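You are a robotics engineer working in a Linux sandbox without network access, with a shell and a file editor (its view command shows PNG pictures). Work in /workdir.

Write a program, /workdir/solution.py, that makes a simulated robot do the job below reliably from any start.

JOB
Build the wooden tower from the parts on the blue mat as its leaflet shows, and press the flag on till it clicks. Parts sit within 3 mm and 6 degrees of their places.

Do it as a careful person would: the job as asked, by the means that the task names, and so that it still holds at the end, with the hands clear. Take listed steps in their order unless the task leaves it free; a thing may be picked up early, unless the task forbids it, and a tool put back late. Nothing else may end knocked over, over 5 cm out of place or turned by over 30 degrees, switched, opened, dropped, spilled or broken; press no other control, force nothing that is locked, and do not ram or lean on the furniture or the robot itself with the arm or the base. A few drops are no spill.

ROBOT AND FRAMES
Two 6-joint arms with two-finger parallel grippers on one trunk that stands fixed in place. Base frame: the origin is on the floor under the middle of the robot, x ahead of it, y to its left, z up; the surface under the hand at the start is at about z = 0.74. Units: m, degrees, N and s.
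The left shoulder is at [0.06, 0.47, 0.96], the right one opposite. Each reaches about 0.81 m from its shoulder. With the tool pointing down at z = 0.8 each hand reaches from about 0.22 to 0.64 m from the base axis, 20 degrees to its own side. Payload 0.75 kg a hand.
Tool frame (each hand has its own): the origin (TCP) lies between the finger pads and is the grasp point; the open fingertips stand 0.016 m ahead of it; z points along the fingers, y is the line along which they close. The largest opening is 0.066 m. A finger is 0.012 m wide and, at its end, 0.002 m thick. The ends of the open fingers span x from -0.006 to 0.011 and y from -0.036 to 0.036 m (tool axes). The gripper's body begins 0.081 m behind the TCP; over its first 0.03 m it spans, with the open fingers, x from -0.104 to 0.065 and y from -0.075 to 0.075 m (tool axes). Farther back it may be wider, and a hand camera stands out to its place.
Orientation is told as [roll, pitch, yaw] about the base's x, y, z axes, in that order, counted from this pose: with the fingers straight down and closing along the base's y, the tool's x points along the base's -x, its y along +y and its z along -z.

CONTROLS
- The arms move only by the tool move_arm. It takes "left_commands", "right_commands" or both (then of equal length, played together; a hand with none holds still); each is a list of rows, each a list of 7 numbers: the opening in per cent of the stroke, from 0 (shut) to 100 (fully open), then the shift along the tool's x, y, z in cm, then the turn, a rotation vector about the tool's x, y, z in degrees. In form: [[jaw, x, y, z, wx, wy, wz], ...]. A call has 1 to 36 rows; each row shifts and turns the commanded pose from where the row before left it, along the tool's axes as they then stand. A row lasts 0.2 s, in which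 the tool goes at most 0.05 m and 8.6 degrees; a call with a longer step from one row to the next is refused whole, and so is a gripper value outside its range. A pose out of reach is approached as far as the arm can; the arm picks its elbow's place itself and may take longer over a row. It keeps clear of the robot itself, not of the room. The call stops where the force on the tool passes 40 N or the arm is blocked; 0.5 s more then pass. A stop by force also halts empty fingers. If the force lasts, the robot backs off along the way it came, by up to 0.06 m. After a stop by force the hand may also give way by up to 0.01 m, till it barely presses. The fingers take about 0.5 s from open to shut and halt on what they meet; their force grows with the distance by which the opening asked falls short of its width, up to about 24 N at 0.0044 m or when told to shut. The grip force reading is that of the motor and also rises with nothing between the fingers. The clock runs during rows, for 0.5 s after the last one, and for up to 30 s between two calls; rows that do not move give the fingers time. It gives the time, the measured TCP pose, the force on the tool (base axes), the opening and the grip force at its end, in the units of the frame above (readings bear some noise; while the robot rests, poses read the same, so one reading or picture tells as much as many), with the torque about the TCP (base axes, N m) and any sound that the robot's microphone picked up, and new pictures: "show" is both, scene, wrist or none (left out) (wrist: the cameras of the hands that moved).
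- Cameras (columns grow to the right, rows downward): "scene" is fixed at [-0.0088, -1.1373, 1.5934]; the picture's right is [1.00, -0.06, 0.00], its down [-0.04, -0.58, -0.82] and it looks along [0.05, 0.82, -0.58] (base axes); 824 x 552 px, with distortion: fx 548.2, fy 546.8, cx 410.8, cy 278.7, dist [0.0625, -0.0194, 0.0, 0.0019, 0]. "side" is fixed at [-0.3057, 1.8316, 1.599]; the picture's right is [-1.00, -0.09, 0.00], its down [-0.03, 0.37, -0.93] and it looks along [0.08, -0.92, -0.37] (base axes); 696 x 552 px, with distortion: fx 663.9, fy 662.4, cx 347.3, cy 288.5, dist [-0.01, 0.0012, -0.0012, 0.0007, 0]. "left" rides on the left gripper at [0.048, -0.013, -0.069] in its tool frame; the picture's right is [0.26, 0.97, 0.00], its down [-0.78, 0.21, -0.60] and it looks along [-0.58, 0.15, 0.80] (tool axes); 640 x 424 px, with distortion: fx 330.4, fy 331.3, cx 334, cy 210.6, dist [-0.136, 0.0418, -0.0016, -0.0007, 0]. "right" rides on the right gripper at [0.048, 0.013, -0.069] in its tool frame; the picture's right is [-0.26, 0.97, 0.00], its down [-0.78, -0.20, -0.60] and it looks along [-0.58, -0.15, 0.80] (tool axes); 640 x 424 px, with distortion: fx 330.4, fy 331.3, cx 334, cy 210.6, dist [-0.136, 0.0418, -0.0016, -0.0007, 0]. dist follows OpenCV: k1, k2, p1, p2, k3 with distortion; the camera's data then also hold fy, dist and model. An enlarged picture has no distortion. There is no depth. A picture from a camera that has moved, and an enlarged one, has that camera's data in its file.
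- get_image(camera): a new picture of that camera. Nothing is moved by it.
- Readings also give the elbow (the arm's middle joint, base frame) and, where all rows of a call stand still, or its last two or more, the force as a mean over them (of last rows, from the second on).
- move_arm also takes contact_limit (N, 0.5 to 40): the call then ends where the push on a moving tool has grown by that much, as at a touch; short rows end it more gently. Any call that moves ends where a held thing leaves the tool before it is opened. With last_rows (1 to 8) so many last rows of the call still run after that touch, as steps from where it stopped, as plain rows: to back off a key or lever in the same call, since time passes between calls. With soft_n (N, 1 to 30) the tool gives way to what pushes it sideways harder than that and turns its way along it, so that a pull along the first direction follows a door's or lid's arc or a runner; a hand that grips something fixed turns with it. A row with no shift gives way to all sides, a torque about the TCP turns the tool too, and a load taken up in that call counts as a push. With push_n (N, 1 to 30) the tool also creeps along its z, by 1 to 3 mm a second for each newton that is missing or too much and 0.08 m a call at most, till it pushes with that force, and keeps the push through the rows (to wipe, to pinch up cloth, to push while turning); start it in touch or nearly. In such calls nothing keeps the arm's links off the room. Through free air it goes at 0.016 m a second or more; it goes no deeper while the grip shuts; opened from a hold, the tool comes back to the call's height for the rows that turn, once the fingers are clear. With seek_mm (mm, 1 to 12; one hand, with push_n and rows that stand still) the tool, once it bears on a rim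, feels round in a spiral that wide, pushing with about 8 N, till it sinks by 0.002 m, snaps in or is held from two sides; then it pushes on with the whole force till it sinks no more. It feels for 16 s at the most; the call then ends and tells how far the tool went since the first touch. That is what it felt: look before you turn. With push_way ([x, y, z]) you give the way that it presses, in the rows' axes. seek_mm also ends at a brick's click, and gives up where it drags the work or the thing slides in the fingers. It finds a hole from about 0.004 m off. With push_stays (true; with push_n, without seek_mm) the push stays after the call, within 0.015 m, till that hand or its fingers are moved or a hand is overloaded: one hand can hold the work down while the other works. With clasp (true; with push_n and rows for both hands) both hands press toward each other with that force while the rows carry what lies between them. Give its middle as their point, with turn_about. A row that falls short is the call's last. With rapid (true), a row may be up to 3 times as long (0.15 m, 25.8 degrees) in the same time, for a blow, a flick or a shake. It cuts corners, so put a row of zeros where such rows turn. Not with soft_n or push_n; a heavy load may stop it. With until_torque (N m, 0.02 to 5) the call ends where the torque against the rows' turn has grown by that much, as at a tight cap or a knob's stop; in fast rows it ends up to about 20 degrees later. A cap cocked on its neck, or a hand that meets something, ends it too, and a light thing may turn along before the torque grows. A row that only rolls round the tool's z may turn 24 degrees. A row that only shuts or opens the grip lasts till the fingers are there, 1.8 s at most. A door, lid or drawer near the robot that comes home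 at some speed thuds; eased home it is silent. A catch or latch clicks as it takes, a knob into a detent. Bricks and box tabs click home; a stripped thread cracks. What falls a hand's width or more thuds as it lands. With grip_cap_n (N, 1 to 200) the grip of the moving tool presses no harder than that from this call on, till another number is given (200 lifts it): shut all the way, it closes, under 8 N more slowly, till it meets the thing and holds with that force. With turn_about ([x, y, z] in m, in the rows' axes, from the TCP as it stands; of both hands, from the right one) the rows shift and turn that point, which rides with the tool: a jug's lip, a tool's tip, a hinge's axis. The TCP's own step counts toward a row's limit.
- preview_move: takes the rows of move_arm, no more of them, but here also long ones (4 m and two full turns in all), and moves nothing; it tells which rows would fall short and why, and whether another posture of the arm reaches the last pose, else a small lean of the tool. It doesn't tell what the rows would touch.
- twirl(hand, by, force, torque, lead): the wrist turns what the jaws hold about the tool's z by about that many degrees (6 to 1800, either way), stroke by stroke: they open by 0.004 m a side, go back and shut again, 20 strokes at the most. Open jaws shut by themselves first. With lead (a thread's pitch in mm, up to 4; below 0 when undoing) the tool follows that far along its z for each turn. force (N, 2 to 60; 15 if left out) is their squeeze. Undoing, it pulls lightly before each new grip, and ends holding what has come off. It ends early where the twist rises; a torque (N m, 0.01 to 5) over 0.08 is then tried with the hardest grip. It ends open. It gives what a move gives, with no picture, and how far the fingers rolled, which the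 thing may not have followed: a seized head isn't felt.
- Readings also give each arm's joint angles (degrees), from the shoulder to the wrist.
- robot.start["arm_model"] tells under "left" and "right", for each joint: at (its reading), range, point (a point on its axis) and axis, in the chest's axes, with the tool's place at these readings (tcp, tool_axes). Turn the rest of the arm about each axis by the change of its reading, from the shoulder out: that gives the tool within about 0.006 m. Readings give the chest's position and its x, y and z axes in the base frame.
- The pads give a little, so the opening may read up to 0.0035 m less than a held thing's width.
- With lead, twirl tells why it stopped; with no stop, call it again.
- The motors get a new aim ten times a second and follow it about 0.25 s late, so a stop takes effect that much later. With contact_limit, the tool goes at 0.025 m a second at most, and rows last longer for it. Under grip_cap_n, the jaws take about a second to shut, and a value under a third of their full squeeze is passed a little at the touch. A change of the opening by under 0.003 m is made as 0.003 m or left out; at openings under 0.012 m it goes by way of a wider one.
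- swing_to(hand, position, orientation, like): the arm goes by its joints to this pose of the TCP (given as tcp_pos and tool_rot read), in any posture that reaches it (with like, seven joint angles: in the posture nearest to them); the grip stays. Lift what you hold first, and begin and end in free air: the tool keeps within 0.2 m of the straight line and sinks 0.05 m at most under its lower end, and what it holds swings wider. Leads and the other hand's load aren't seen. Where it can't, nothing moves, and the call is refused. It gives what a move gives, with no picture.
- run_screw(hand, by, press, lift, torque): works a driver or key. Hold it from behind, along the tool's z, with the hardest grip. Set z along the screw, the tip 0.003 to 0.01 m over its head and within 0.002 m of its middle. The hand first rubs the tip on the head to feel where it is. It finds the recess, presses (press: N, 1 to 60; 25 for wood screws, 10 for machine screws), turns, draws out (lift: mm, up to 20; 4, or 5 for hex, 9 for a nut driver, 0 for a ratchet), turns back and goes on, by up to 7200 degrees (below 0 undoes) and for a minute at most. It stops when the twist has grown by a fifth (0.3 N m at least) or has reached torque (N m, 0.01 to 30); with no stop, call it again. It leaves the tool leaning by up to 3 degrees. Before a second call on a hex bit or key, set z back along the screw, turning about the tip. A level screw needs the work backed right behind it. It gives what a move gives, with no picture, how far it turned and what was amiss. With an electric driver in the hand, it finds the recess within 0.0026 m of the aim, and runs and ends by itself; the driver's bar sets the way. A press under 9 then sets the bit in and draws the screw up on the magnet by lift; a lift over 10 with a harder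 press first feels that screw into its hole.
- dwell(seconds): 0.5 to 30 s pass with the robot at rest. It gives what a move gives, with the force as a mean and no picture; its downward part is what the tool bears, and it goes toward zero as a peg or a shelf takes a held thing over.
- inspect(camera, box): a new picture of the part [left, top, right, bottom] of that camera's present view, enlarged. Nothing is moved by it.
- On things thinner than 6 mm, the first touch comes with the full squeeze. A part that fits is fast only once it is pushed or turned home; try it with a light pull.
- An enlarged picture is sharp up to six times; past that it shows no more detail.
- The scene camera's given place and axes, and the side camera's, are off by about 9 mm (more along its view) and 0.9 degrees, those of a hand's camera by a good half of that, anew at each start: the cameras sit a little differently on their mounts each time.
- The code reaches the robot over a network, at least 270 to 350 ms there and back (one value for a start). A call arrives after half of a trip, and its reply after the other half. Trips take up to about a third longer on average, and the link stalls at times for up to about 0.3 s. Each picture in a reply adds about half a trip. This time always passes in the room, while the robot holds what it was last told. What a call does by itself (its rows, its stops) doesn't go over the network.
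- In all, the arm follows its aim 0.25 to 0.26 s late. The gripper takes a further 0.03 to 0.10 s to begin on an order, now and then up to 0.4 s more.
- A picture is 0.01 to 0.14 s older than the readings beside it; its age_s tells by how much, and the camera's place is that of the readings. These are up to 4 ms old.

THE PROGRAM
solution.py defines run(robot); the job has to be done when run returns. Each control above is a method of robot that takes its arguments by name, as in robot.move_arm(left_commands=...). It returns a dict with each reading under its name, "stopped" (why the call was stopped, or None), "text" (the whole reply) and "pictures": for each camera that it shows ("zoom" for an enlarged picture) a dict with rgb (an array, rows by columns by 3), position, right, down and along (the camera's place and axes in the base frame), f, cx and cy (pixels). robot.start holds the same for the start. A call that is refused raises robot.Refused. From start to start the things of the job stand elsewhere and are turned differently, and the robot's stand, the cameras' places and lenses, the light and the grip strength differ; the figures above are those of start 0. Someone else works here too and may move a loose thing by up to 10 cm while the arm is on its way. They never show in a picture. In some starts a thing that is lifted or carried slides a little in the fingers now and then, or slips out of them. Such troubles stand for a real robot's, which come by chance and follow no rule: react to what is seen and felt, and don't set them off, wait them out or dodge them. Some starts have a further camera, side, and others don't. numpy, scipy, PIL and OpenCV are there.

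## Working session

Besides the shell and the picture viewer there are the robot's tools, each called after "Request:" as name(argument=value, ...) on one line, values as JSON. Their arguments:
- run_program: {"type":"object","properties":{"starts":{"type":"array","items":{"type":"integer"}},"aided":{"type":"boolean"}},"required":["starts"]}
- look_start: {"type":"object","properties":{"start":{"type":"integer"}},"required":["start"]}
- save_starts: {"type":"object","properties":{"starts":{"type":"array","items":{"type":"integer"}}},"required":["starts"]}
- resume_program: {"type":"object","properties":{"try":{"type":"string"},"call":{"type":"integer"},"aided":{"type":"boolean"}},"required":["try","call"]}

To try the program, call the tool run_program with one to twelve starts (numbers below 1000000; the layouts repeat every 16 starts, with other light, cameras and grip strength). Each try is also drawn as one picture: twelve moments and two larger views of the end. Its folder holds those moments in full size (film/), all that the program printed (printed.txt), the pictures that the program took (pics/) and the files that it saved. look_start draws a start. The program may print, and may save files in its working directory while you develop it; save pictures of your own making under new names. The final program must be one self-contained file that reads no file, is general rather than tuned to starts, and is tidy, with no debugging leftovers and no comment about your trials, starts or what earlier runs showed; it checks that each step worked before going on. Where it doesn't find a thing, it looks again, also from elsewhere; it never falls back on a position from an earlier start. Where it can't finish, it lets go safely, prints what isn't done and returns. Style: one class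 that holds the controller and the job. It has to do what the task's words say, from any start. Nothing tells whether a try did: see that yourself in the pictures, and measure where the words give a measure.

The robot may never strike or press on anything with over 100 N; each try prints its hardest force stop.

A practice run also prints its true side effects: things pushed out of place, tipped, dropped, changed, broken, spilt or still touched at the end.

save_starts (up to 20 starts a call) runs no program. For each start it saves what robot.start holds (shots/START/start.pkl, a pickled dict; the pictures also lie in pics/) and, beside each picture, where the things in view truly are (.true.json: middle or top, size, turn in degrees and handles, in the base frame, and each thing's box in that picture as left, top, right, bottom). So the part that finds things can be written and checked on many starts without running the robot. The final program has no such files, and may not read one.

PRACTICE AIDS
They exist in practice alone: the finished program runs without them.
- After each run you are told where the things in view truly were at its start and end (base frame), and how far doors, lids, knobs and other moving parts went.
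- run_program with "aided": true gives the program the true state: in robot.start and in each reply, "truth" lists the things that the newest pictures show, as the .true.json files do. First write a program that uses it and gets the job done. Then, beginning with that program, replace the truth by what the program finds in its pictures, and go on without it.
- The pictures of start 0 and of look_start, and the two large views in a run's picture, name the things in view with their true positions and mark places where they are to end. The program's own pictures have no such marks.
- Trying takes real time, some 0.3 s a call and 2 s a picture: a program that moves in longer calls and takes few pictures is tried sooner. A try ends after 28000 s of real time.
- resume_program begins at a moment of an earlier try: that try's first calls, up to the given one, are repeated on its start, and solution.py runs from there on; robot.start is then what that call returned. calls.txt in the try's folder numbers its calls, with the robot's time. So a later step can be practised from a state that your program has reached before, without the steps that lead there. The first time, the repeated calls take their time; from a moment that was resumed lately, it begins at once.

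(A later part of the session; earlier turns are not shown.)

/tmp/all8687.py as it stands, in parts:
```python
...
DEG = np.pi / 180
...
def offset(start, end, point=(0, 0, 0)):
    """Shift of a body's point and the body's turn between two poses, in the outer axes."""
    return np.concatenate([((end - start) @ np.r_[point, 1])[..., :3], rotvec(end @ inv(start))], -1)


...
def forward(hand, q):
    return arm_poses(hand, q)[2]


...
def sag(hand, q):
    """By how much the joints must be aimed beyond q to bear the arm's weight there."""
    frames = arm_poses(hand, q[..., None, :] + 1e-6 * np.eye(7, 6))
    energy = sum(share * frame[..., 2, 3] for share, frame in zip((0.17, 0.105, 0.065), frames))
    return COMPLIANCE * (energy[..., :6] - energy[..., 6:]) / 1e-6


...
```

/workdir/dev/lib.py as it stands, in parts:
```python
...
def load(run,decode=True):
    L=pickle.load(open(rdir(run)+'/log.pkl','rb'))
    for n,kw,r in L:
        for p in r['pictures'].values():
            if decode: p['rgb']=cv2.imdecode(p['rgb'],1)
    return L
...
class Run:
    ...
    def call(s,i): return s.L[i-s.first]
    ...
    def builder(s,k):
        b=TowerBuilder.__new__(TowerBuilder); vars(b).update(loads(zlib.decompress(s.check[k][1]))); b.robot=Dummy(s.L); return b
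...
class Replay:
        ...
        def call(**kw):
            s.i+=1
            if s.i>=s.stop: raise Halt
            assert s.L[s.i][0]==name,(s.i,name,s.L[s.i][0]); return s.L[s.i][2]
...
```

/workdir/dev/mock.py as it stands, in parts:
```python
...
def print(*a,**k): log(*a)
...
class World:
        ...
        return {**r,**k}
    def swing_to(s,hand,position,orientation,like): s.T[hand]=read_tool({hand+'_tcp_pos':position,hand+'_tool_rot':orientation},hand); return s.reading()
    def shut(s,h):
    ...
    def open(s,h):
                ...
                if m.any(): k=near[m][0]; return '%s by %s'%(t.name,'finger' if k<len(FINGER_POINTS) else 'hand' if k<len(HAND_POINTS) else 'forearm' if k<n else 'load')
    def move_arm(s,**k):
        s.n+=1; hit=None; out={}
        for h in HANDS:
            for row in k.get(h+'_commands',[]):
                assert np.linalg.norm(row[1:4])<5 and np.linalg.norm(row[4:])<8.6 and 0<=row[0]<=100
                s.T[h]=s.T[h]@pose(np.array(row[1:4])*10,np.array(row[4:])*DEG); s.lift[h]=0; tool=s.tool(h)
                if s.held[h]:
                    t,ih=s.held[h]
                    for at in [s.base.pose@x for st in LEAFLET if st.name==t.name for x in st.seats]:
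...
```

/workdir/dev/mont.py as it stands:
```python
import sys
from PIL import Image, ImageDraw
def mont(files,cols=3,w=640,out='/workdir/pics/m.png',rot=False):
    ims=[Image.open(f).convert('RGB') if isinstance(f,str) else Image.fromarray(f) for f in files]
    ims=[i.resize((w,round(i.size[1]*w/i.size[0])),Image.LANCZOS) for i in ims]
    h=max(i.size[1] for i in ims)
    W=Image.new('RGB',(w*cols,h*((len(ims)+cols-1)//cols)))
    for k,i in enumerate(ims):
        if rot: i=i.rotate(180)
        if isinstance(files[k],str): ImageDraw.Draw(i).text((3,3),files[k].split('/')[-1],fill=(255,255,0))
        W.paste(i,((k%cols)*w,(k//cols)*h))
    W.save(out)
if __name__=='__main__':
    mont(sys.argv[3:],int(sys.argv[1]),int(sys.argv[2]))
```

```bash
cd /workdir; cat dev/ev.sh; echo; tail -22 runs/025_start52/ev.txt | cut -c1-170; echo == 61; awk '$1>=850 && $1<=865' runs/025_start61/ev.txt | cut -c1-170
```

```text
#!/bin/bash
# ev.sh DIR FROM TO
awk -v a=$2 -v b=$3 '$1>=a && $1<=b' /workdir/runs/$1/ev.txt | sed -E 's/\[ +/[/g; s/ +/ /g; s/\. /.0 /g; s/\.\]/.0]/g; s/ [0-9]+s / /' | cut -c1-140

394 912s    #151 examine search base sc 0.79 seen 0.99 [ 0.7 -0.3  0.2 -0.3  0.  -0.2]
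394 912s CHECKPOINT 15 built 8 missing []
394 912s pick right large deck at [ 629. -205.] tilt 20 effort 1.9
395 919s    mv miss [ 0.7 -2.3 -0.7 -0.   0.2  0.1] F [-10.6, -5.2, 1.4] w 46.9
396 919s   #161 check search large deck sc 0.80 seen 0.57 [ 1.4 -2.5  0.9  0.3  0.2  0. ]
397 922s    mv miss [-0.7 -0.9  1.6  0.   0.2  0. ] F [-14.6, -6.5, 3.0] w 46.9
398 924s    mv miss [-0.5 -0.9  1.3 -0.1  0.1  0.1] F [-14.3, -8.4, 3.8] w 46.9
399 926s    mv miss [ 0.8 -0.3  0.1 -0.1  0.   0.1] F [-14.5, -9.1, 3.8] w 46.9
400 927s seat right large deck 
400 927s  sight right large deck [ 0.  0. 68.] y0.0
401 930s   !! [] stopped in row 6 (right hand): the held thing left the tool; the commanded pose is now the measured one
401 930s   !! stop stopped in row 6 (right hand): the held thing left the tool; the commanded pose is now the measured one []
401 930s   anchor right
402 931s    -> 
402 931s   RAISE RuntimeError('the large deck has slipped out')
402 931s CHECKPOINT 16 built 8 missing ['large deck']
402 931s audit
405 940s    #162 examine search base sc 0.73 seen 0.98 [ 0.8  0.8 -0.5  0.2 -0.1  0.1]
408 952s    #172 examine search base sc 0.78 seen 0.99 [ 1.  -0.4  0.2 -0.3 -0.  -0.2]
408 952s CHECKPOINT 17 built 8 missing ['large deck']
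408 952s find_missing
411 958s CHECKPOINT 18 built 8 missing []
== 61
850 2260s    #677 examine search base sc 0.74 seen 0.48 [ 0.   1.4 -1.5  0.1  0.5 -1.9]
850 2260s    #683 examine refit flag sc 0.76 seen 1.00 [ 0.6  0.1 -0.   0.3 -0.2  3.8]
850 2260s CHECKPOINT 48 built 20 missing []
850 2260s press_flag
851 2267s    mv miss [-0.3  0.9 -0.9 -0.1 -0.   0.2] F [8.3, 0.8, 2.4] w 65.7
852 2273s    mv miss [-4.9  4.1  0.9 -0.5  0.2 -0.1] F [8.5, -15.6, 6.2] w 30.0
853 2273s  #684 press_flag search flag sc 0.80 seen 1.00 [ 2.1 -0.8 -0.5 -0.1 -0.4  3.9]
854 2276s    mv miss [-4.  -2.2 -6.2 -0.3  0.1 -0.2] F [-4.8, 9.5, -2.4] w 30.0
855 2277s    mv miss [-2.1 -2.9 -2.2 -0.3 -0.1 -0.5] F [-2.2, 3.6, 0.1] w 30.0
856 2279s    mv miss [-2.1 -2.  -3.7 -0.1  0.  -0.3] F [2.4, -3.5, 3.9] w 30.0
857 2280s    mv miss [-2.4 -1.  -5.4  0.2  0.2 -0.3] F [0.9, -2.1, 2.4] w 30.0
858 2282s    mv miss [-3.4  0.6 -8.1  0.7  0.4 -0.2] F [-3.6, 6.6, -2.6] w 30.0
859 2283s    mv miss [-3.6  1.8 -8.7  1.   0.5 -0.1] F [-4.0, 6.8, -4.2] w 30.0
860 2285s  press left
861 2286s   !! ['heard: snap'] None
861 2286s     pad [ 358.9   21.1 1018.4] F [5.1, -7.4, 13.3] w 13.0
862 2288s     pad [ 357.1   25.4 1019.5] F [7.7, -13.0, 6.9] w 13.0
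864 2292s    mv miss [-3.9  5.   6.1 -0.3 -0.   0.1] F [0.3, 0.5, -5.3] w 43.0
864 2292s CHECKPOINT 49 built 20 missing []
864 2292s audit
```

```bash
cd /workdir; grep -nE "RAISE|!!|audit|seat (left|right)|CHECKPOINT" runs/025_start56/ev.txt | cut -c1-140 | head -50
```

```text
1:0 0s CHECKPOINT 0 built 0 missing 
8:77 194s CHECKPOINT 1 built 0 missing []
28:94 233s CHECKPOINT 2 built 0 missing []
46:110 278s CHECKPOINT 3 built 0 missing []
62:124 313s CHECKPOINT 4 built 0 missing []
79:139 352s CHECKPOINT 5 built 0 missing []
90:148 375s CHECKPOINT 6 built 0 missing []
97:154 397s seat left large leg 
114:166 416s CHECKPOINT 7 built 1 missing []
121:172 436s seat right large leg 
137:184 461s CHECKPOINT 8 built 2 missing []
146:193 486s seat left large leg 
166:208 510s CHECKPOINT 9 built 3 missing []
173:215 533s seat left large leg 
192:229 558s CHECKPOINT 10 built 4 missing []
193:229 558s audit
196:234 578s CHECKPOINT 11 built 4 missing []
204:241 598s seat left arch 
221:254 627s CHECKPOINT 12 built 5 missing []
229:262 650s seat right arch 
373:391 915s CHECKPOINT 13 built 6 missing []
382:399 937s seat left arch 
399:412 966s CHECKPOINT 14 built 7 missing []
418:429 1006s CHECKPOINT 15 built 7 missing []
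428:438 1029s seat left arch 
455:461 1074s CHECKPOINT 16 built 8 missing []
456:461 1074s audit
469:478 1156s CHECKPOINT 17 built 7 missing ['large leg']
473:563 1775s CHECKPOINT 18 built 7 missing ['large leg']
```

```bash
cd /workdir; dev/ev.sh 025_start56 254 392 | cut -c1-110 | awk 'NR<=60 || NR>128'; cat > /tmp/t.py <<'E'
exec(open('/workdir/dev/lib.py').read())
R=Run('25.56'); last={}
for i,(n,kw,r) in enumerate(R.L[:480]):
    for k,t in enumerate([t for t in r.get('truth') or [] if 'large tower leg' in t['name'] or 'arch' in t['name'] or 'base' in t['name']]):
        c=np.array(t['centre'])*1000
        if i>229 and abs(c[0]-400)<90 and abs(c[1]-53)<90 and c[2]<800 and (t['tilt']>1 ): print(i,t['name'],c,t['tilt'],t['yaw'])
E
python3 /tmp/t.py | head -40
```

```text
254 #102 leave_seated search arch sc 0.76 seen 0.95 [-0.4 0.1 -0.4 0.1 -0.1 -0.1]
254 CHECKPOINT 12 built 5 missing []
254 pick right arch at [465.0 -268.0] tilt 0 effort 1.8
256 mv miss [0.4 -0.3 1.1 0.0 -0.2 0.0 ] F [6.8, 0.4, 2.3] w 22.0
257 mv miss [-0.6 0.1 0.6 0.1 -0.1 -0.3] F [-8.4, -5.2, 1.8] w 21.2
258 #103 check search arch sc 0.81 seen 1.00 [-0.1 0.2 0.6 0.1 0.0 0.1]
259 mv miss [-0.9 -0.8 0.4 -0.4 0.2 0.6] F [-7.7, -5.2, 1.9] w 21.2
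260 mv miss [-1.1 -2.0 -0.7 0.0 0.0 -0.1] F [0.4, 1.1, 3.9] w 21.2
261 mv miss [-1.0 -1.0 -0.2 -0.2 0.2 -0.2] F [-8.3, -4.8, 2.6] w 21.2
262 seat right arch 
262 sight right arch [-60.0 0.0 8.0] y-90.0
265 #104 check_held refit arch sc 0.79 seen 0.69 [1.2 -0.1 0.2 -1.0 0.2 0.7]
265 #105 sight search base sc 0.65 seen 0.49 [-0.5 1.0 -0.2 -0.2 -0.1 0.1]
265 #106 sight search base sc 0.80 seen 0.19 [-0.2 -0.2 0.1 0.0 0.0 0.0 ]
265 -> [402.0 -28.7 748.1] y-1.5
265 insert right [402.0 -28.7 748.1] y-1.5 6
266 mv miss [4.7 -1.1 2.7 -0.2 -0.4 -0.3] F [10.7, 10.9, -1.2] w 11.2
267 mv miss [2.9 -3.0 4.2 -0.4 -0.1 -0.3] F [0.4, -2.2, 9.5] w 11.2
268 mv miss [1.6 -2.4 0.9 -0.1 0.1 -0.1] F [0.6, -4.1, 8.7] w 11.2
269 mv miss [2.1 -2.1 0.9 -0.0 0.0 -0.3] F [-11.0, -15.9, 4.4] w 11.2
270 mv miss [2.3 -1.6 1.0 0.0 -0.0 -0.5] F [-8.0, -13.2, 3.2] w 11.2
271 mv miss [2.3 -1.4 0.9 0.0 -0.1 -0.2] F [-4.7, -10.1, 5.0] w 11.2
272 mv miss [2.5 -1.2 0.8 0.1 -0.1 -0.4] F [7.8, 6.9, 8.4] w 11.2
273 mv miss [2.8 -1.0 8.0 0.2 -0.2 -0.4] F [2.6, -1.9, 14.0] w 11.2
274 mv miss [4.3 0.6 3.8 0.2 -0.5 -0.7] F [-1.5, -4.3, 2.7] w 11.2
275 mv miss [-2.7 2.6 0.8 0.1 0.4 0.3] F [9.0, 11.5, -3.9] w 11.2
276 mv miss [-0.9 1.8 1.0 0.1 -0.1 0.3] F [7.0, 7.9, -3.6] w 11.2
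277 mv miss [-0.7 1.8 0.7 0.3 -0.2 0.2] F [10.2, 13.9, -3.3] w 11.2
278 mv miss [0.1 2.5 0.5 0.5 -0.2 0.0 ] F [-9.0, -11.1, 2.1] w 11.2
279 mv miss [-0.3 1.2 0.3 0.3 -0.1 -0.0 ] F [6.8, 10.6, 1.6] w 11.2
280 mv miss [6.7 1.2 4.7 0.8 -1.2 -0.3] F [7.9, 7.2, 9.7] w 11.2
281 mv miss [2.3 4.1 1.6 0.5 -0.6 0.3] F [-0.9, -1.3, 3.5] w 11.2
282 mv miss [-0.3 2.9 2.9 0.6 -0.1 -0.0 ] F [2.1, 3.6, -4.6] w 11.2
283 mv miss [-1.2 -1.8 -2.6 -0.6 0.2 0.1] F [1.1, 1.6, 3.4] w 11.2
284 mv miss [2.6 4.8 3.5 0.9 -0.4 -0.1] F [6.6, 8.2, -5.0] w 11.2
285 mv miss [-0.7 -1.0 -0.4 -0.2 0.1 0.0 ] F [10.6, 12.9, -3.6] w 11.2
286 mv miss [1.1 1.3 0.1 0.2 -0.2 0.0 ] F [-9.4, -13.2, 0.2] w 11.2
287 mv miss [0.0 3.1 4.0 0.4 -0.4 -0.2] F [10.1, 12.3, -1.1] w 11.2
288 mv miss [0.4 1.2 2.9 0.2 -0.1 0.1] F [-8.7, -12.7, 4.5] w 11.2
289 mv miss [-0.2 0.9 -0.8 0.0 0.2 -0.0 ] F [-9.0, -10.8, 0.6] w 11.2
290 mv miss [0.8 1.5 -0.2 0.2 0.1 -0.1] F [9.6, 12.1, -3.6] w 11.2
291 mv miss [0.8 1.5 -0.1 0.2 0.0 -0.1] F [10.6, 13.3, -3.2] w 11.2
292 mv miss [0.1 1.0 -0.4 0.1 0.1 -0.0 ] F [12.0, 15.2, -3.6] w 11.2
293 mv miss [-1.0 -2.1 -1.1 -0.5 0.1 0.1] F [6.0, 6.4, -5.5] w 11.2
294 mv miss [0.2 -0.8 2.5 0.2 -0.1 -0.0 ] F [3.4, 5.0, 11.0] w 11.2
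295 mv miss [1.6 2.3 2.4 0.2 -0.4 0.2] F [-7.9, -13.5, 3.9] w 11.2
296 mv miss [0.2 1.8 3.0 0.4 -0.2 -0.0 ] F [-0.1, -0.9, -5.4] w 11.2
297 mv miss [-1.0 -2.7 -3.0 -0.3 0.3 -0.0 ] F [-1.4, -1.1, 2.5] w 11.2
298 mv miss [-0.3 -0.1 0.0 -0.5 -0.0 0.0 ] F [-6.1, -9.1, 0.9] w 11.2
299 mv miss [0.8 0.1 2.9 0.2 0.0 -0.1] F [10.2, 12.6, -2.2] w 11.2
300 mv miss [0.9 1.1 4.3 0.3 -0.3 -0.1] F [-5.8, -8.5, 7.3] w 11.2
300 -> False
301 sight right arch [-60.0 0.0 8.0] y-90.0
303 #107 check_held refit arch sc 0.80 seen 0.77 [-1.7 -0.6 -0.4 0.7 -0.4 0.1]
303 #108 sight search base sc 0.79 seen 0.40 [0.5 8.7 -0.3 -0.4 0.1 2.4]
303 #109 sight search base sc 0.82 seen 0.22 [-0.2 -0.1 -0.1 0.3 -0.0 0.0 ]
303 -> [405.0 -19.9 747.8] y0.9
303 insert right [405.0 -19.9 747.8] y0.9 6
304 mv miss [1.0 -1.1 0.1 -0.6 0.0 0.1] F [-10.3, -14.9, 2.4] w 11.2
305 mv miss [-0.9 -2.2 -2.7 -0.3 0.1 -0.3] F [3.2, 1.0, 2.7] w 11.2
371 #113 check_held refit arch sc 0.76 seen 0.73 [1.2 -0.1 -0.5 1.2 0.5 -0.4]
371 #114 sight search base sc 0.62 seen 0.25 [-0.1 3.7 1.2 0.3 0.1 -1.0 ]
371 #115 sight search base sc 0.81 seen 0.10 [-0.3 -0.1 0.1 0.0 -0.0 0.1]
371 -> [401.7 -12.4 748.9] y178.7
371 insert right [401.7 -12.4 748.9] y178.7 6
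372 mv miss [0.1 0.2 0.7 -0.0 0.2 0.2] F [11.1, 16.8, -2.2] w 11.2
373 mv miss [0.2 -0.9 0.3 -0.0 -0.1 -0.1] F [1.8, 0.7, 3.6] w 11.2
374 mv miss [0.7 -1.3 0.3 -0.3 -0.1 0.0 ] F [-9.2, -15.2, 1.8] w 11.2
375 mv miss [0.7 -1.2 0.2 -0.3 -0.1 0.1] F [2.2, 2.3, 0.0] w 11.2
376 mv miss [0.8 -1.3 0.3 -0.2 0.0 0.0 ] F [6.5, 7.3, -2.7] w 11.2
377 mv miss [0.4 -1.4 -2.6 -0.1 0.1 -0.2] F [9.0, 8.8, 0.1] w 11.2
378 mv miss [0.5 -0.9 -0.3 -0.0 0.1 0.1] F [-0.2, -2.1, -5.2] w 11.2
379 mv miss [1.2 -0.0 2.7 0.0 -0.4 -0.2] F [-4.2, -8.2, 7.5] w 11.2
380 mv miss [-0.1 0.2 2.8 0.3 0.0 -0.1] F [-10.0, -12.8, 7.5] w 11.2
381 mv miss [-0.2 1.2 1.1 -0.0 0.0 0.1] F [-0.6, -1.5, -4.9] w 11.2
382 mv miss [0.5 1.5 1.8 0.1 -0.2 0.0 ] F [4.9, 6.6, -2.0] w 11.2
383 mv miss [1.2 1.4 0.9 0.4 0.0 -0.0 ] F [12.0, 15.6, -3.4] w 11.2
384 mv miss [0.1 0.7 -0.5 0.3 0.0 -0.1] F [13.6, 15.4, -4.2] w 11.2
385 mv miss [-0.0 0.9 -0.4 0.4 0.0 -0.1] F [-1.7, -5.9, -1.4] w 11.2
386 mv miss [-1.1 0.9 0.9 0.0 0.0 0.2] F [-6.0, -8.6, 5.6] w 11.2
387 mv miss [-0.2 0.6 2.4 0.2 0.1 0.0 ] F [-9.9, -12.5, 8.1] w 11.2
387 -> True
388 #116 check_held refit arch sc 0.80 seen 0.66 [0.1 -0.0 -0.8 0.6 -0.0 -0.3]
388 leave_seated right
391 #117 leave_seated search arch sc 0.82 seen 0.78 [0.2 0.0 0.4 0.0 0.1 0.0 ]
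391 CHECKPOINT 13 built 6 missing []
391 pick left arch at [568.0 191.0] tilt 0 effort 2.1
392 mv miss [-0.5 2.4 -1.0 -0.0 0.2 0.3] F [8.7, 2.4, 3.2] w 22.0
264 large tower leg [446.  -5. 782.] 7 -91.0
264 tower arch [406. -27. 796.] 3 178.0
265 large tower leg [446.  -5. 782.] 6 -91.0
265 tower arch [406. -27. 795.] 3 178.0
266 large tower leg [445.  -2. 782.] 13 -93.0
266 tower arch [405. -25. 798.] 3 179.0
267 large tower leg [446.  -5. 782.] 7 -91.0
267 tower arch [405. -27. 791.] 9 178.0
268 tower arch [405. -26. 781.] 13 178.0
269 tower arch [406. -26. 781.] 13 178.0
270 tower arch [406. -26. 781.] 13 178.0
271 tower arch [406. -25. 781.] 13 178.0
272 tower arch [406. -25. 781.] 13 178.0
273 tower arch [406. -25. 781.] 12 178.0
274 tower arch [408. -23. 781.] 12 178.0
275 tower arch [401. -21. 780.] 11 179.0
276 tower arch [403. -22. 781.] 12 179.0
277 tower arch [403. -22. 780.] 12 179.0
278 tower arch [404. -21. 780.] 12 179.0
279 tower arch [403. -22. 780.] 12 179.0
280 tower arch [406. -22. 777.] 4 180.0
281 tower arch [401. -20. 777.] 3 180.0
282 large tower leg [359.  -1. 782.] 2 -179.0
282 tower arch [400. -20. 783.] 2 180.0
284 tower arch [403. -18. 783.] 3 180.0
285 tower arch [400. -24. 780.] 2 180.0
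286 tower arch [402. -22. 780.] 2 180.0
287 large tower leg [358.  -1. 782.] 4 -178.0
287 tower arch [398. -22. 776.] 2 179.0
288 large tower leg [359.  -1. 782.] 3 -179.0
288 tower arch [399. -24. 776.] 2 180.0
290 tower arch [401. -22. 780.] 2 179.0
291 tower arch [401. -21. 780.] 2 179.0
292 tower arch [400. -22. 780.] 2 179.0
296 large tower leg [359.   0. 782.] 2 -178.0
298 large tower leg [360.   1. 781.] 3 -178.0
304 large tower leg [372.   7. 783.] 28 -178.0
305 large tower leg [381.   4. 770.] 76 164.0
305 tower arch [403. -18. 784.] 2 -178.0
306 large tower leg [381.   5. 769.] 77 -176.0
```

```bash
cd /workdir; cat > /tmp/t.py <<'E'
exec(open('/workdir/dev/lib.py').read())
R=Run('25.61')
for m in R.moves:
    if 848<=m[5]<=868: print(m[5],m[0],'want',(m[2][-1]/DEG).round(1),'aim-want',((m[3]-m[2][-1])/DEG).round(1),'got-want',((m[4]-m[2][-1])/DEG).round(1))
print(R.call(857)[2]['text'][:700])
print(R.builder(48).arms['left'].bias/DEG,R.builder(49).arms['left'].bias/DEG)
E
python3 /tmp/t.py
```

```text
848 left want [ -0.  -12.1 100.3   1.   93.9   0.4] aim-want [-0.2 -0.9 -0.6  0.3  1.  -1. ] got-want [0.4 0.4 0.  0.1 0.4 0.5]
849 right want [68.6  2.  74.4 -8.7 81.5 23.4] aim-want [ 0.3 -0.3 -1.  -0.2 -0.3  0.2] got-want [ 0.   0.3 -0.5  0.1  0.  -0.1]
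851 right want [ -0.1 -12.1 100.    1.2  92.9   0.1] aim-want [-0.4 -1.1  0.2  0.  -0.1 -0.5] got-want [ 0.2 -0.1  0.3 -0.1 -0.2  0.1]
852 left want [-62.3  27.   50.6  14.6  89.7 -41.7] aim-want [-0.3 -1.9 -0.6  0.7  0.4 -1.1] got-want [-0.1 -2.   3.1 -0.4 -1.4 -0.5]
854 left want [-62.   28.6  52.6  15.8  86.8 -46. ] aim-want [-0.2  0.8 -2.5  0.6  0.5 -1. ] got-want [-0.4 -0.4  1.9 -0.1 -1.5 -0.7]
855 left want [-61.6  28.9  54.2  15.8  84.8 -46.1] aim-want [-0.1  0.9 -2.5  0.6  0.6 -0.2] got-want [-0.3 -0.1  0.6 -0.1 -0.9 -0. ]
856 left want [-61.6  28.9  54.2  15.8  84.8 -46.1] aim-want [-0.1  0.9 -2.5  0.6  0.9 -0.5] got-want [-0.3 -0.1  0.9 -0.  -0.9 -0.2]
857 left want [-61.6  28.9  54.2  15.8  84.8 -46.1] aim-want [-0.1  0.9 -2.6  0.6  1.  -0.2] got-want [-0.2 -0.1  1.1 -0.  -0.8 -0.2]
858 left want [-61.6  28.9  54.2  15.8  84.8 -46.1] aim-want [-0.1  0.9 -2.6  0.6  1.1 -0.2] got-want [-0.3 -0.1  1.5 -0.  -0.6 -0.2]
859 left want [-61.6  28.9  54.2  15.8  84.8 -46.1] aim-want [-0.1  0.9 -2.7  0.7  1.2 -0.2] got-want [-0.3 -0.   1.6  0.1 -0.3 -0.2]
862 left want [-62.   27.9  57.8  16.3  83.7 -46.6] aim-want [-0.3 -0.5 -1.6  0.7  1.  -0.5] got-want [ 0.  -1.1  1.6  0.1 -0.5 -0.2]
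864 left want [-63.2  25.8  54.7  16.5  88.6 -46.3] aim-want [-0.6 -1.8 -2.7  0.7  1.2 -0.2] got-want [-0.1 -1.6  1.4 -0.1  0.  -0.2]
865 left want [-56.3  -4.1 115.2  -1.3  46.    5.3] aim-want [-0.6  1.2 -0.5  0.7  0.6 -0.2] got-want [-0.   0.8  0.8  0.1  0.3  0.8]
867 left want [ -0.  -12.1 100.3   1.   93.9   0.4] aim-want [-0.1 -0.9 -2.6  0.4  1.3 -0.9] got-want [ 0.5  0.3 -0.7  0.1  0.5  0.7]
868 right want [ 68.4   3.6 105.4 -11.8  49.4  30.3] aim-want [ 0.3 -0.4  0.1 -0.2 -0.3  0.2] got-want [ 0.1  0.2 -0.5  0.1  0.2 -0. ]
time: 2280.1
left_tcp_pos: [0.3603, 0.023, 1.0359]
left_tool_rot: [2.5, -19.5, -16.0]
left_wrist_force: [0.9, -2.1, 2.4]
left_ft_torque: [-0.15, -0.05, 0.08]
left_width: 0.03
left_grip_force: 0.0
left_joint angles: [61.9, 28.9, 0.0, 55.3, -15.8, 84.0, 46.3]
left_elbow: [0.1531, 0.2958, 1.1941]
right_tcp_pos: [0.3512, -0.4658, 1.0755]
right_tool_rot: [1.2, 0.9, -0.1]
right_wrist_force: [5.3, 1.3, 1.4]
right_ft_torque: [-0.03, -0.06, -0.06]
right_width: 0.0657
right_grip_force: 0.0
right_joint angles: [0.1, -12.3, 0.0, 100.5, 1.2, 92.7, 0.2]
right_elbow: [0.054, -0.4699, 1.266]
left joints allow a turn about the tool's z of: [220.0, -120.0]
chest position: [-0.0002, 0.0002, 0.9601]
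chest axes:
[-0.45  0.6  -0.97  0.45  0.67 -0.67] [-0.33  0.73 -1.    0.52  1.   -0.54]
```

```bash
cd /workdir; cat > /tmp/t.py <<'E'
exec(open('/workdir/dev/lib.py').read())
import re,collections
R=Run('25.61'); last=-99
for m in R.moves:
    if m[0]=='left' and (m[5]-last>25 or 770<m[5]<853):
        last=m[5]; d=offset(forward('left',m[3]-sag('left',m[4])),forward('left',m[4]))*U
        print(m[5],'q',(m[4]/DEG).round(0),'got-aim',d.round(1))
C=collections.Counter()
for d in sorted(glob.glob('runs/025_*')):
    for n,kw,r in pickle.load(open(d+'/log.pkl','rb')):
        if n in('move_arm','swing_to'):
            for l in r['text'].split('\n'):
                if not re.match(r'(left_|right_|time|chest|\s*\[|\s*[xyz]:)',l): C[re.sub(r'-?[\d.]+','#',l)[:150]]+=1
for k,v in C.most_common(20): print(v,k)
E
python3 /tmp/t.py
```

```text
4 q [-56.  40.  31.   2.  96. -55.] got-aim [ 1.6  4.7  5.4 -0.1  0.   0.1]
34 q [-64.   0.  87.   5.  92. -48.] got-aim [-0.8  3.7 -1.7  0.2  0.1 -0. ]
78 q [ -52.   46.   63.    1.   72. -138.] got-aim [ 1.   4.5  5.  -0.2 -0.1 -0.3]
104 q [  0. -12. 101.   1.  94.   1.] got-aim [-0.  -0.5 -6.   0.   0.7 -0.9]
131 q [ -38.   20.  113.   -9.   62. -112.] got-aim [-5.4  2.5 -5.9  0.4  0.7 -0.6]
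158 q [-28.  34. 100. -12.  51. 111.] got-aim [ 5.7 -1.6  5.8 -0.2 -1.   0.2]
184 q [-59.  37.  82. -13.  47. 131.] got-aim [-3.5 -2.3 -5.9  0.5 -0.  -0.3]
210 q [-56.  39.  84.  21.  48.  22.] got-aim [ 4.9 -0.9  7.8 -0.8 -0.7  0. ]
237 q [-30.  57.  47.   1.  57.  63.] got-aim [ 2.6  4.3  6.7 -0.2 -0.3  0.2]
264 q [-53.  37.  81.   1.  65. 129.] got-aim [ 5.5  0.9  8.7 -0.6 -0.6  0.6]
290 q [-63.  41.  76.   2.  64.  29.] got-aim [-2.2 -0.3 -5.   0.3  0.1 -0.3]
327 q [-44.  21. 110.  -5.  59. 149.] got-aim [ 3.7  1.4  6.3 -0.7 -1.   0.7]
370 q [-67.   0. 116.  15.  44. -30.] got-aim [ 1.7  1.4  4.1 -0.4 -0.6  0.1]
397 q [ -35.   29.  104.   -4.   65. -122.] got-aim [ 7.2  1.7  5.1 -0.6 -0.7  0.1]
436 q [-40.  25. 107. -18.  38.  -3.] got-aim [ 6.   3.2  7.3 -0.8 -1.   0.7]
463 q [-45.  27. 102.  16.  64. 118.] got-aim [ 2.4  3.7  2.8 -0.4 -0.4  0.6]
490 q [-50.  41.  60. -14.  74. -44.] got-aim [ -6.9   3.4 -11.7   0.9   0.9  -0.6]
534 q [-57.  -8. 124.  -3.  37.   7.] got-aim [-1.1  1.8  3.7 -0.4  0.2  0. ]
561 q [  0. -12. 100.   1.  94.   1.] got-aim [-0.4  2.2 -8.6 -0.   1.2 -1.2]
591 q [-56.  -9. 124.  -3.  37.   7.] got-aim [-0.7  3.7  5.7 -0.5  0.  -0.1]
622 q [-57.  -8. 124.  -3.  36.   6.] got-aim [-1.8  3.3  2.5 -0.6  0.1 -0. ]
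655 q [-56.  -8. 124.  -3.  36.   7.] got-aim [-0.9  1.9  3.1 -0.5  0.   0.2]
681 q [-56.  32.  47.   1.  93.  -1.] got-aim [-5.2  3.9  1.3 -0.4  0.4 -0.1]
710 q [-56.  -8.  91.  -1.  75.   4.] got-aim [-3.   8.2 -3.8  0.2  0.5 -0.1]
736 q [-63.  30.  57.  19.  85. -57.] got-aim [-4.3  4.8  2.9 -0.6 -0.2 -0.7]
762 q [-63.  30.  56.  19.  86. -57.] got-aim [-4.4  4.1  5.7 -0.9 -0.4 -0.4]
771 q [-63.  31.  56.  19.  85. -57.] got-aim [-5.6  3.6 13.1 -1.1 -0.6 -0.9]
772 q [-63.  29.  57.  19.  84. -58.] got-aim [-1.2  2.4 -0.8 -0.3  0.  -0.6]
773 q [-63.  30.  56.  19.  86. -57.] got-aim [-5.4  3.6  6.  -1.  -0.5 -0.3]
774 q [-63.  30.  56.  19.  86. -57.] got-aim [-5.8  3.8  6.  -0.7 -0.3 -0.8]
775 q [-63.  30.  56.  19.  85. -57.] got-aim [-5.4  3.7  6.  -0.7 -0.4 -1.1]
776 q [-63.  30.  56.  19.  86. -57.] got-aim [-5.   3.7  5.9 -1.  -0.4 -0.5]
777 q [-63.  30.  56.  19.  86. -57.] got-aim [-5.5  4.3  6.3 -0.8 -0.3 -0.6]
778 q [-63.  30.  56.  19.  84. -57.] got-aim [-6.1  2.9 12.7 -1.4 -0.6 -1.3]
779 q [-63.  29.  58.  19.  84. -57.] got-aim [-1.   2.7  0.3 -0.4 -0.1 -0.8]
780 q [-63.  30.  56.  19.  86. -57.] got-aim [-6.1  3.5  6.2 -0.9 -0.2 -0.7]
781 q [-63.  30.  55.  19.  85. -57.] got-aim [-5.9  3.2  5.8 -0.5 -0.  -1.2]
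782 q [-63.  29.  56.  19.  86. -57.] got-aim [-5.2  1.8 -7.2  0.4  0.6 -0.7]
783 q [-63.  30.  56.  19.  85. -57.] got-aim [-6.5  3.6  3.6 -0.6  0.2 -0.9]
784 q [-63.  29.  56.  19.  86. -57.] got-aim [ -5.9   3.2 -11.3   0.8   1.   -0.2]
785 q [-63.  31.  56.  19.  84. -57.] got-aim [-7.1  4.1  5.9 -0.6  0.1 -0.7]
786 q [-63.  29.  60.  19.  82. -58.] got-aim [-3.8  0.2  0.  -0.5  0.  -1. ]
788 q [-63.  29.  58.  19.  85. -57.] got-aim [-3.5  6.6  1.5 -0.7  0.1 -0.2]
789 q [-63.  31.  52.  19.  90. -56.] got-aim [-6.9  4.7  2.7 -0.8  0.1 -0.6]
791 q [-63.  32.  50.  19.  91. -55.] got-aim [-7.1  4.7  3.2 -0.4  0.4 -0.7]
792 q [-63.  31.  53.  19.  88. -56.] got-aim [-4.6  0.8 -4.2  0.2  0.5 -1.1]
793 q [-63.  32.  54.  19.  87. -57.] got-aim [-5.4  3.4  4.9 -0.6 -0.  -1. ]
794 q [-63.  30.  53.  19.  88. -56.] got-aim [-5.   2.1 -9.6  0.7  0.8 -0.5]
795 q [-63.  31.  53.  19.  87. -56.] got-aim [-6.4  4.2  6.8 -0.6  0.2 -1.1]
796 q [-63.  32.  54.  19.  88. -56.] got-aim [-5.6  4.5  5.7 -0.7  0.  -0.5]
797 q [-63.  32.  54.  19.  87. -57.] got-aim [-5.2  4.   4.8 -0.6 -0.1 -1. ]
798 q [-63.  30.  57.  19.  85. -57.] got-aim [-3.7  1.5 -5.5  0.2  0.4 -1. ]
799 q [-63.  31.  56.  19.  84. -58.] got-aim [-5.1  4.3 12.5 -1.2 -0.4 -0.9]
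802 q [-64.  29.  53.  19.  90. -57.] got-aim [ -0.5   6.1 -11.3   1.    0.8   0.2]
804 q [-56.  -4. 116.  -2.  46.   7.] got-aim [-3.6  0.1 -3.2 -0.1  0.8 -0.7]
806 q [  1. -11.  99.   1.  95.   1.] got-aim [-0.3  2.7 -8.  -0.2  1.5 -1.2]
810 q [-56.  -6.  87.  -1.  77.   5.] got-aim [-2.5  7.9 -1.9  0.   0.4 -0.3]
812 q [  1. -12. 100.   1.  94.   1.] got-aim [ 3.2  2.8 -3.9 -0.4  0.2 -1.1]
840 q [-56.  -3. 116.  -2.  46.   6.] got-aim [-0.6  4.1  2.  -0.8 -0.2 -0.2]
842 q [  0. -12.  99.   1.  95.   1.] got-aim [ 0.1 -0.3 -8.9 -0.4  1.3 -1.1]
846 q [-56.  -6.  85.  -1.  79.   5.] got-aim [-1.2  9.2 -2.3 -0.1  0.6 -0.2]
848 q [  0. -12. 100.   1.  94.   1.] got-aim [ 3.6  2.  -4.1 -0.3  0.2 -1. ]
852 q [-62.  25.  54.  14.  88. -42.] got-aim [-2.9  2.1 -6.4 -0.   0.7 -1.1]
3726 left joints allow a turn about the tool's z of: [#, #]
2946 right joints allow a turn about the tool's z of: [#, #]
10 heard: snap
3 stopped in row # (right hand): the held thing left the tool; the commanded pose is now the measured one
2 heard: thud
```

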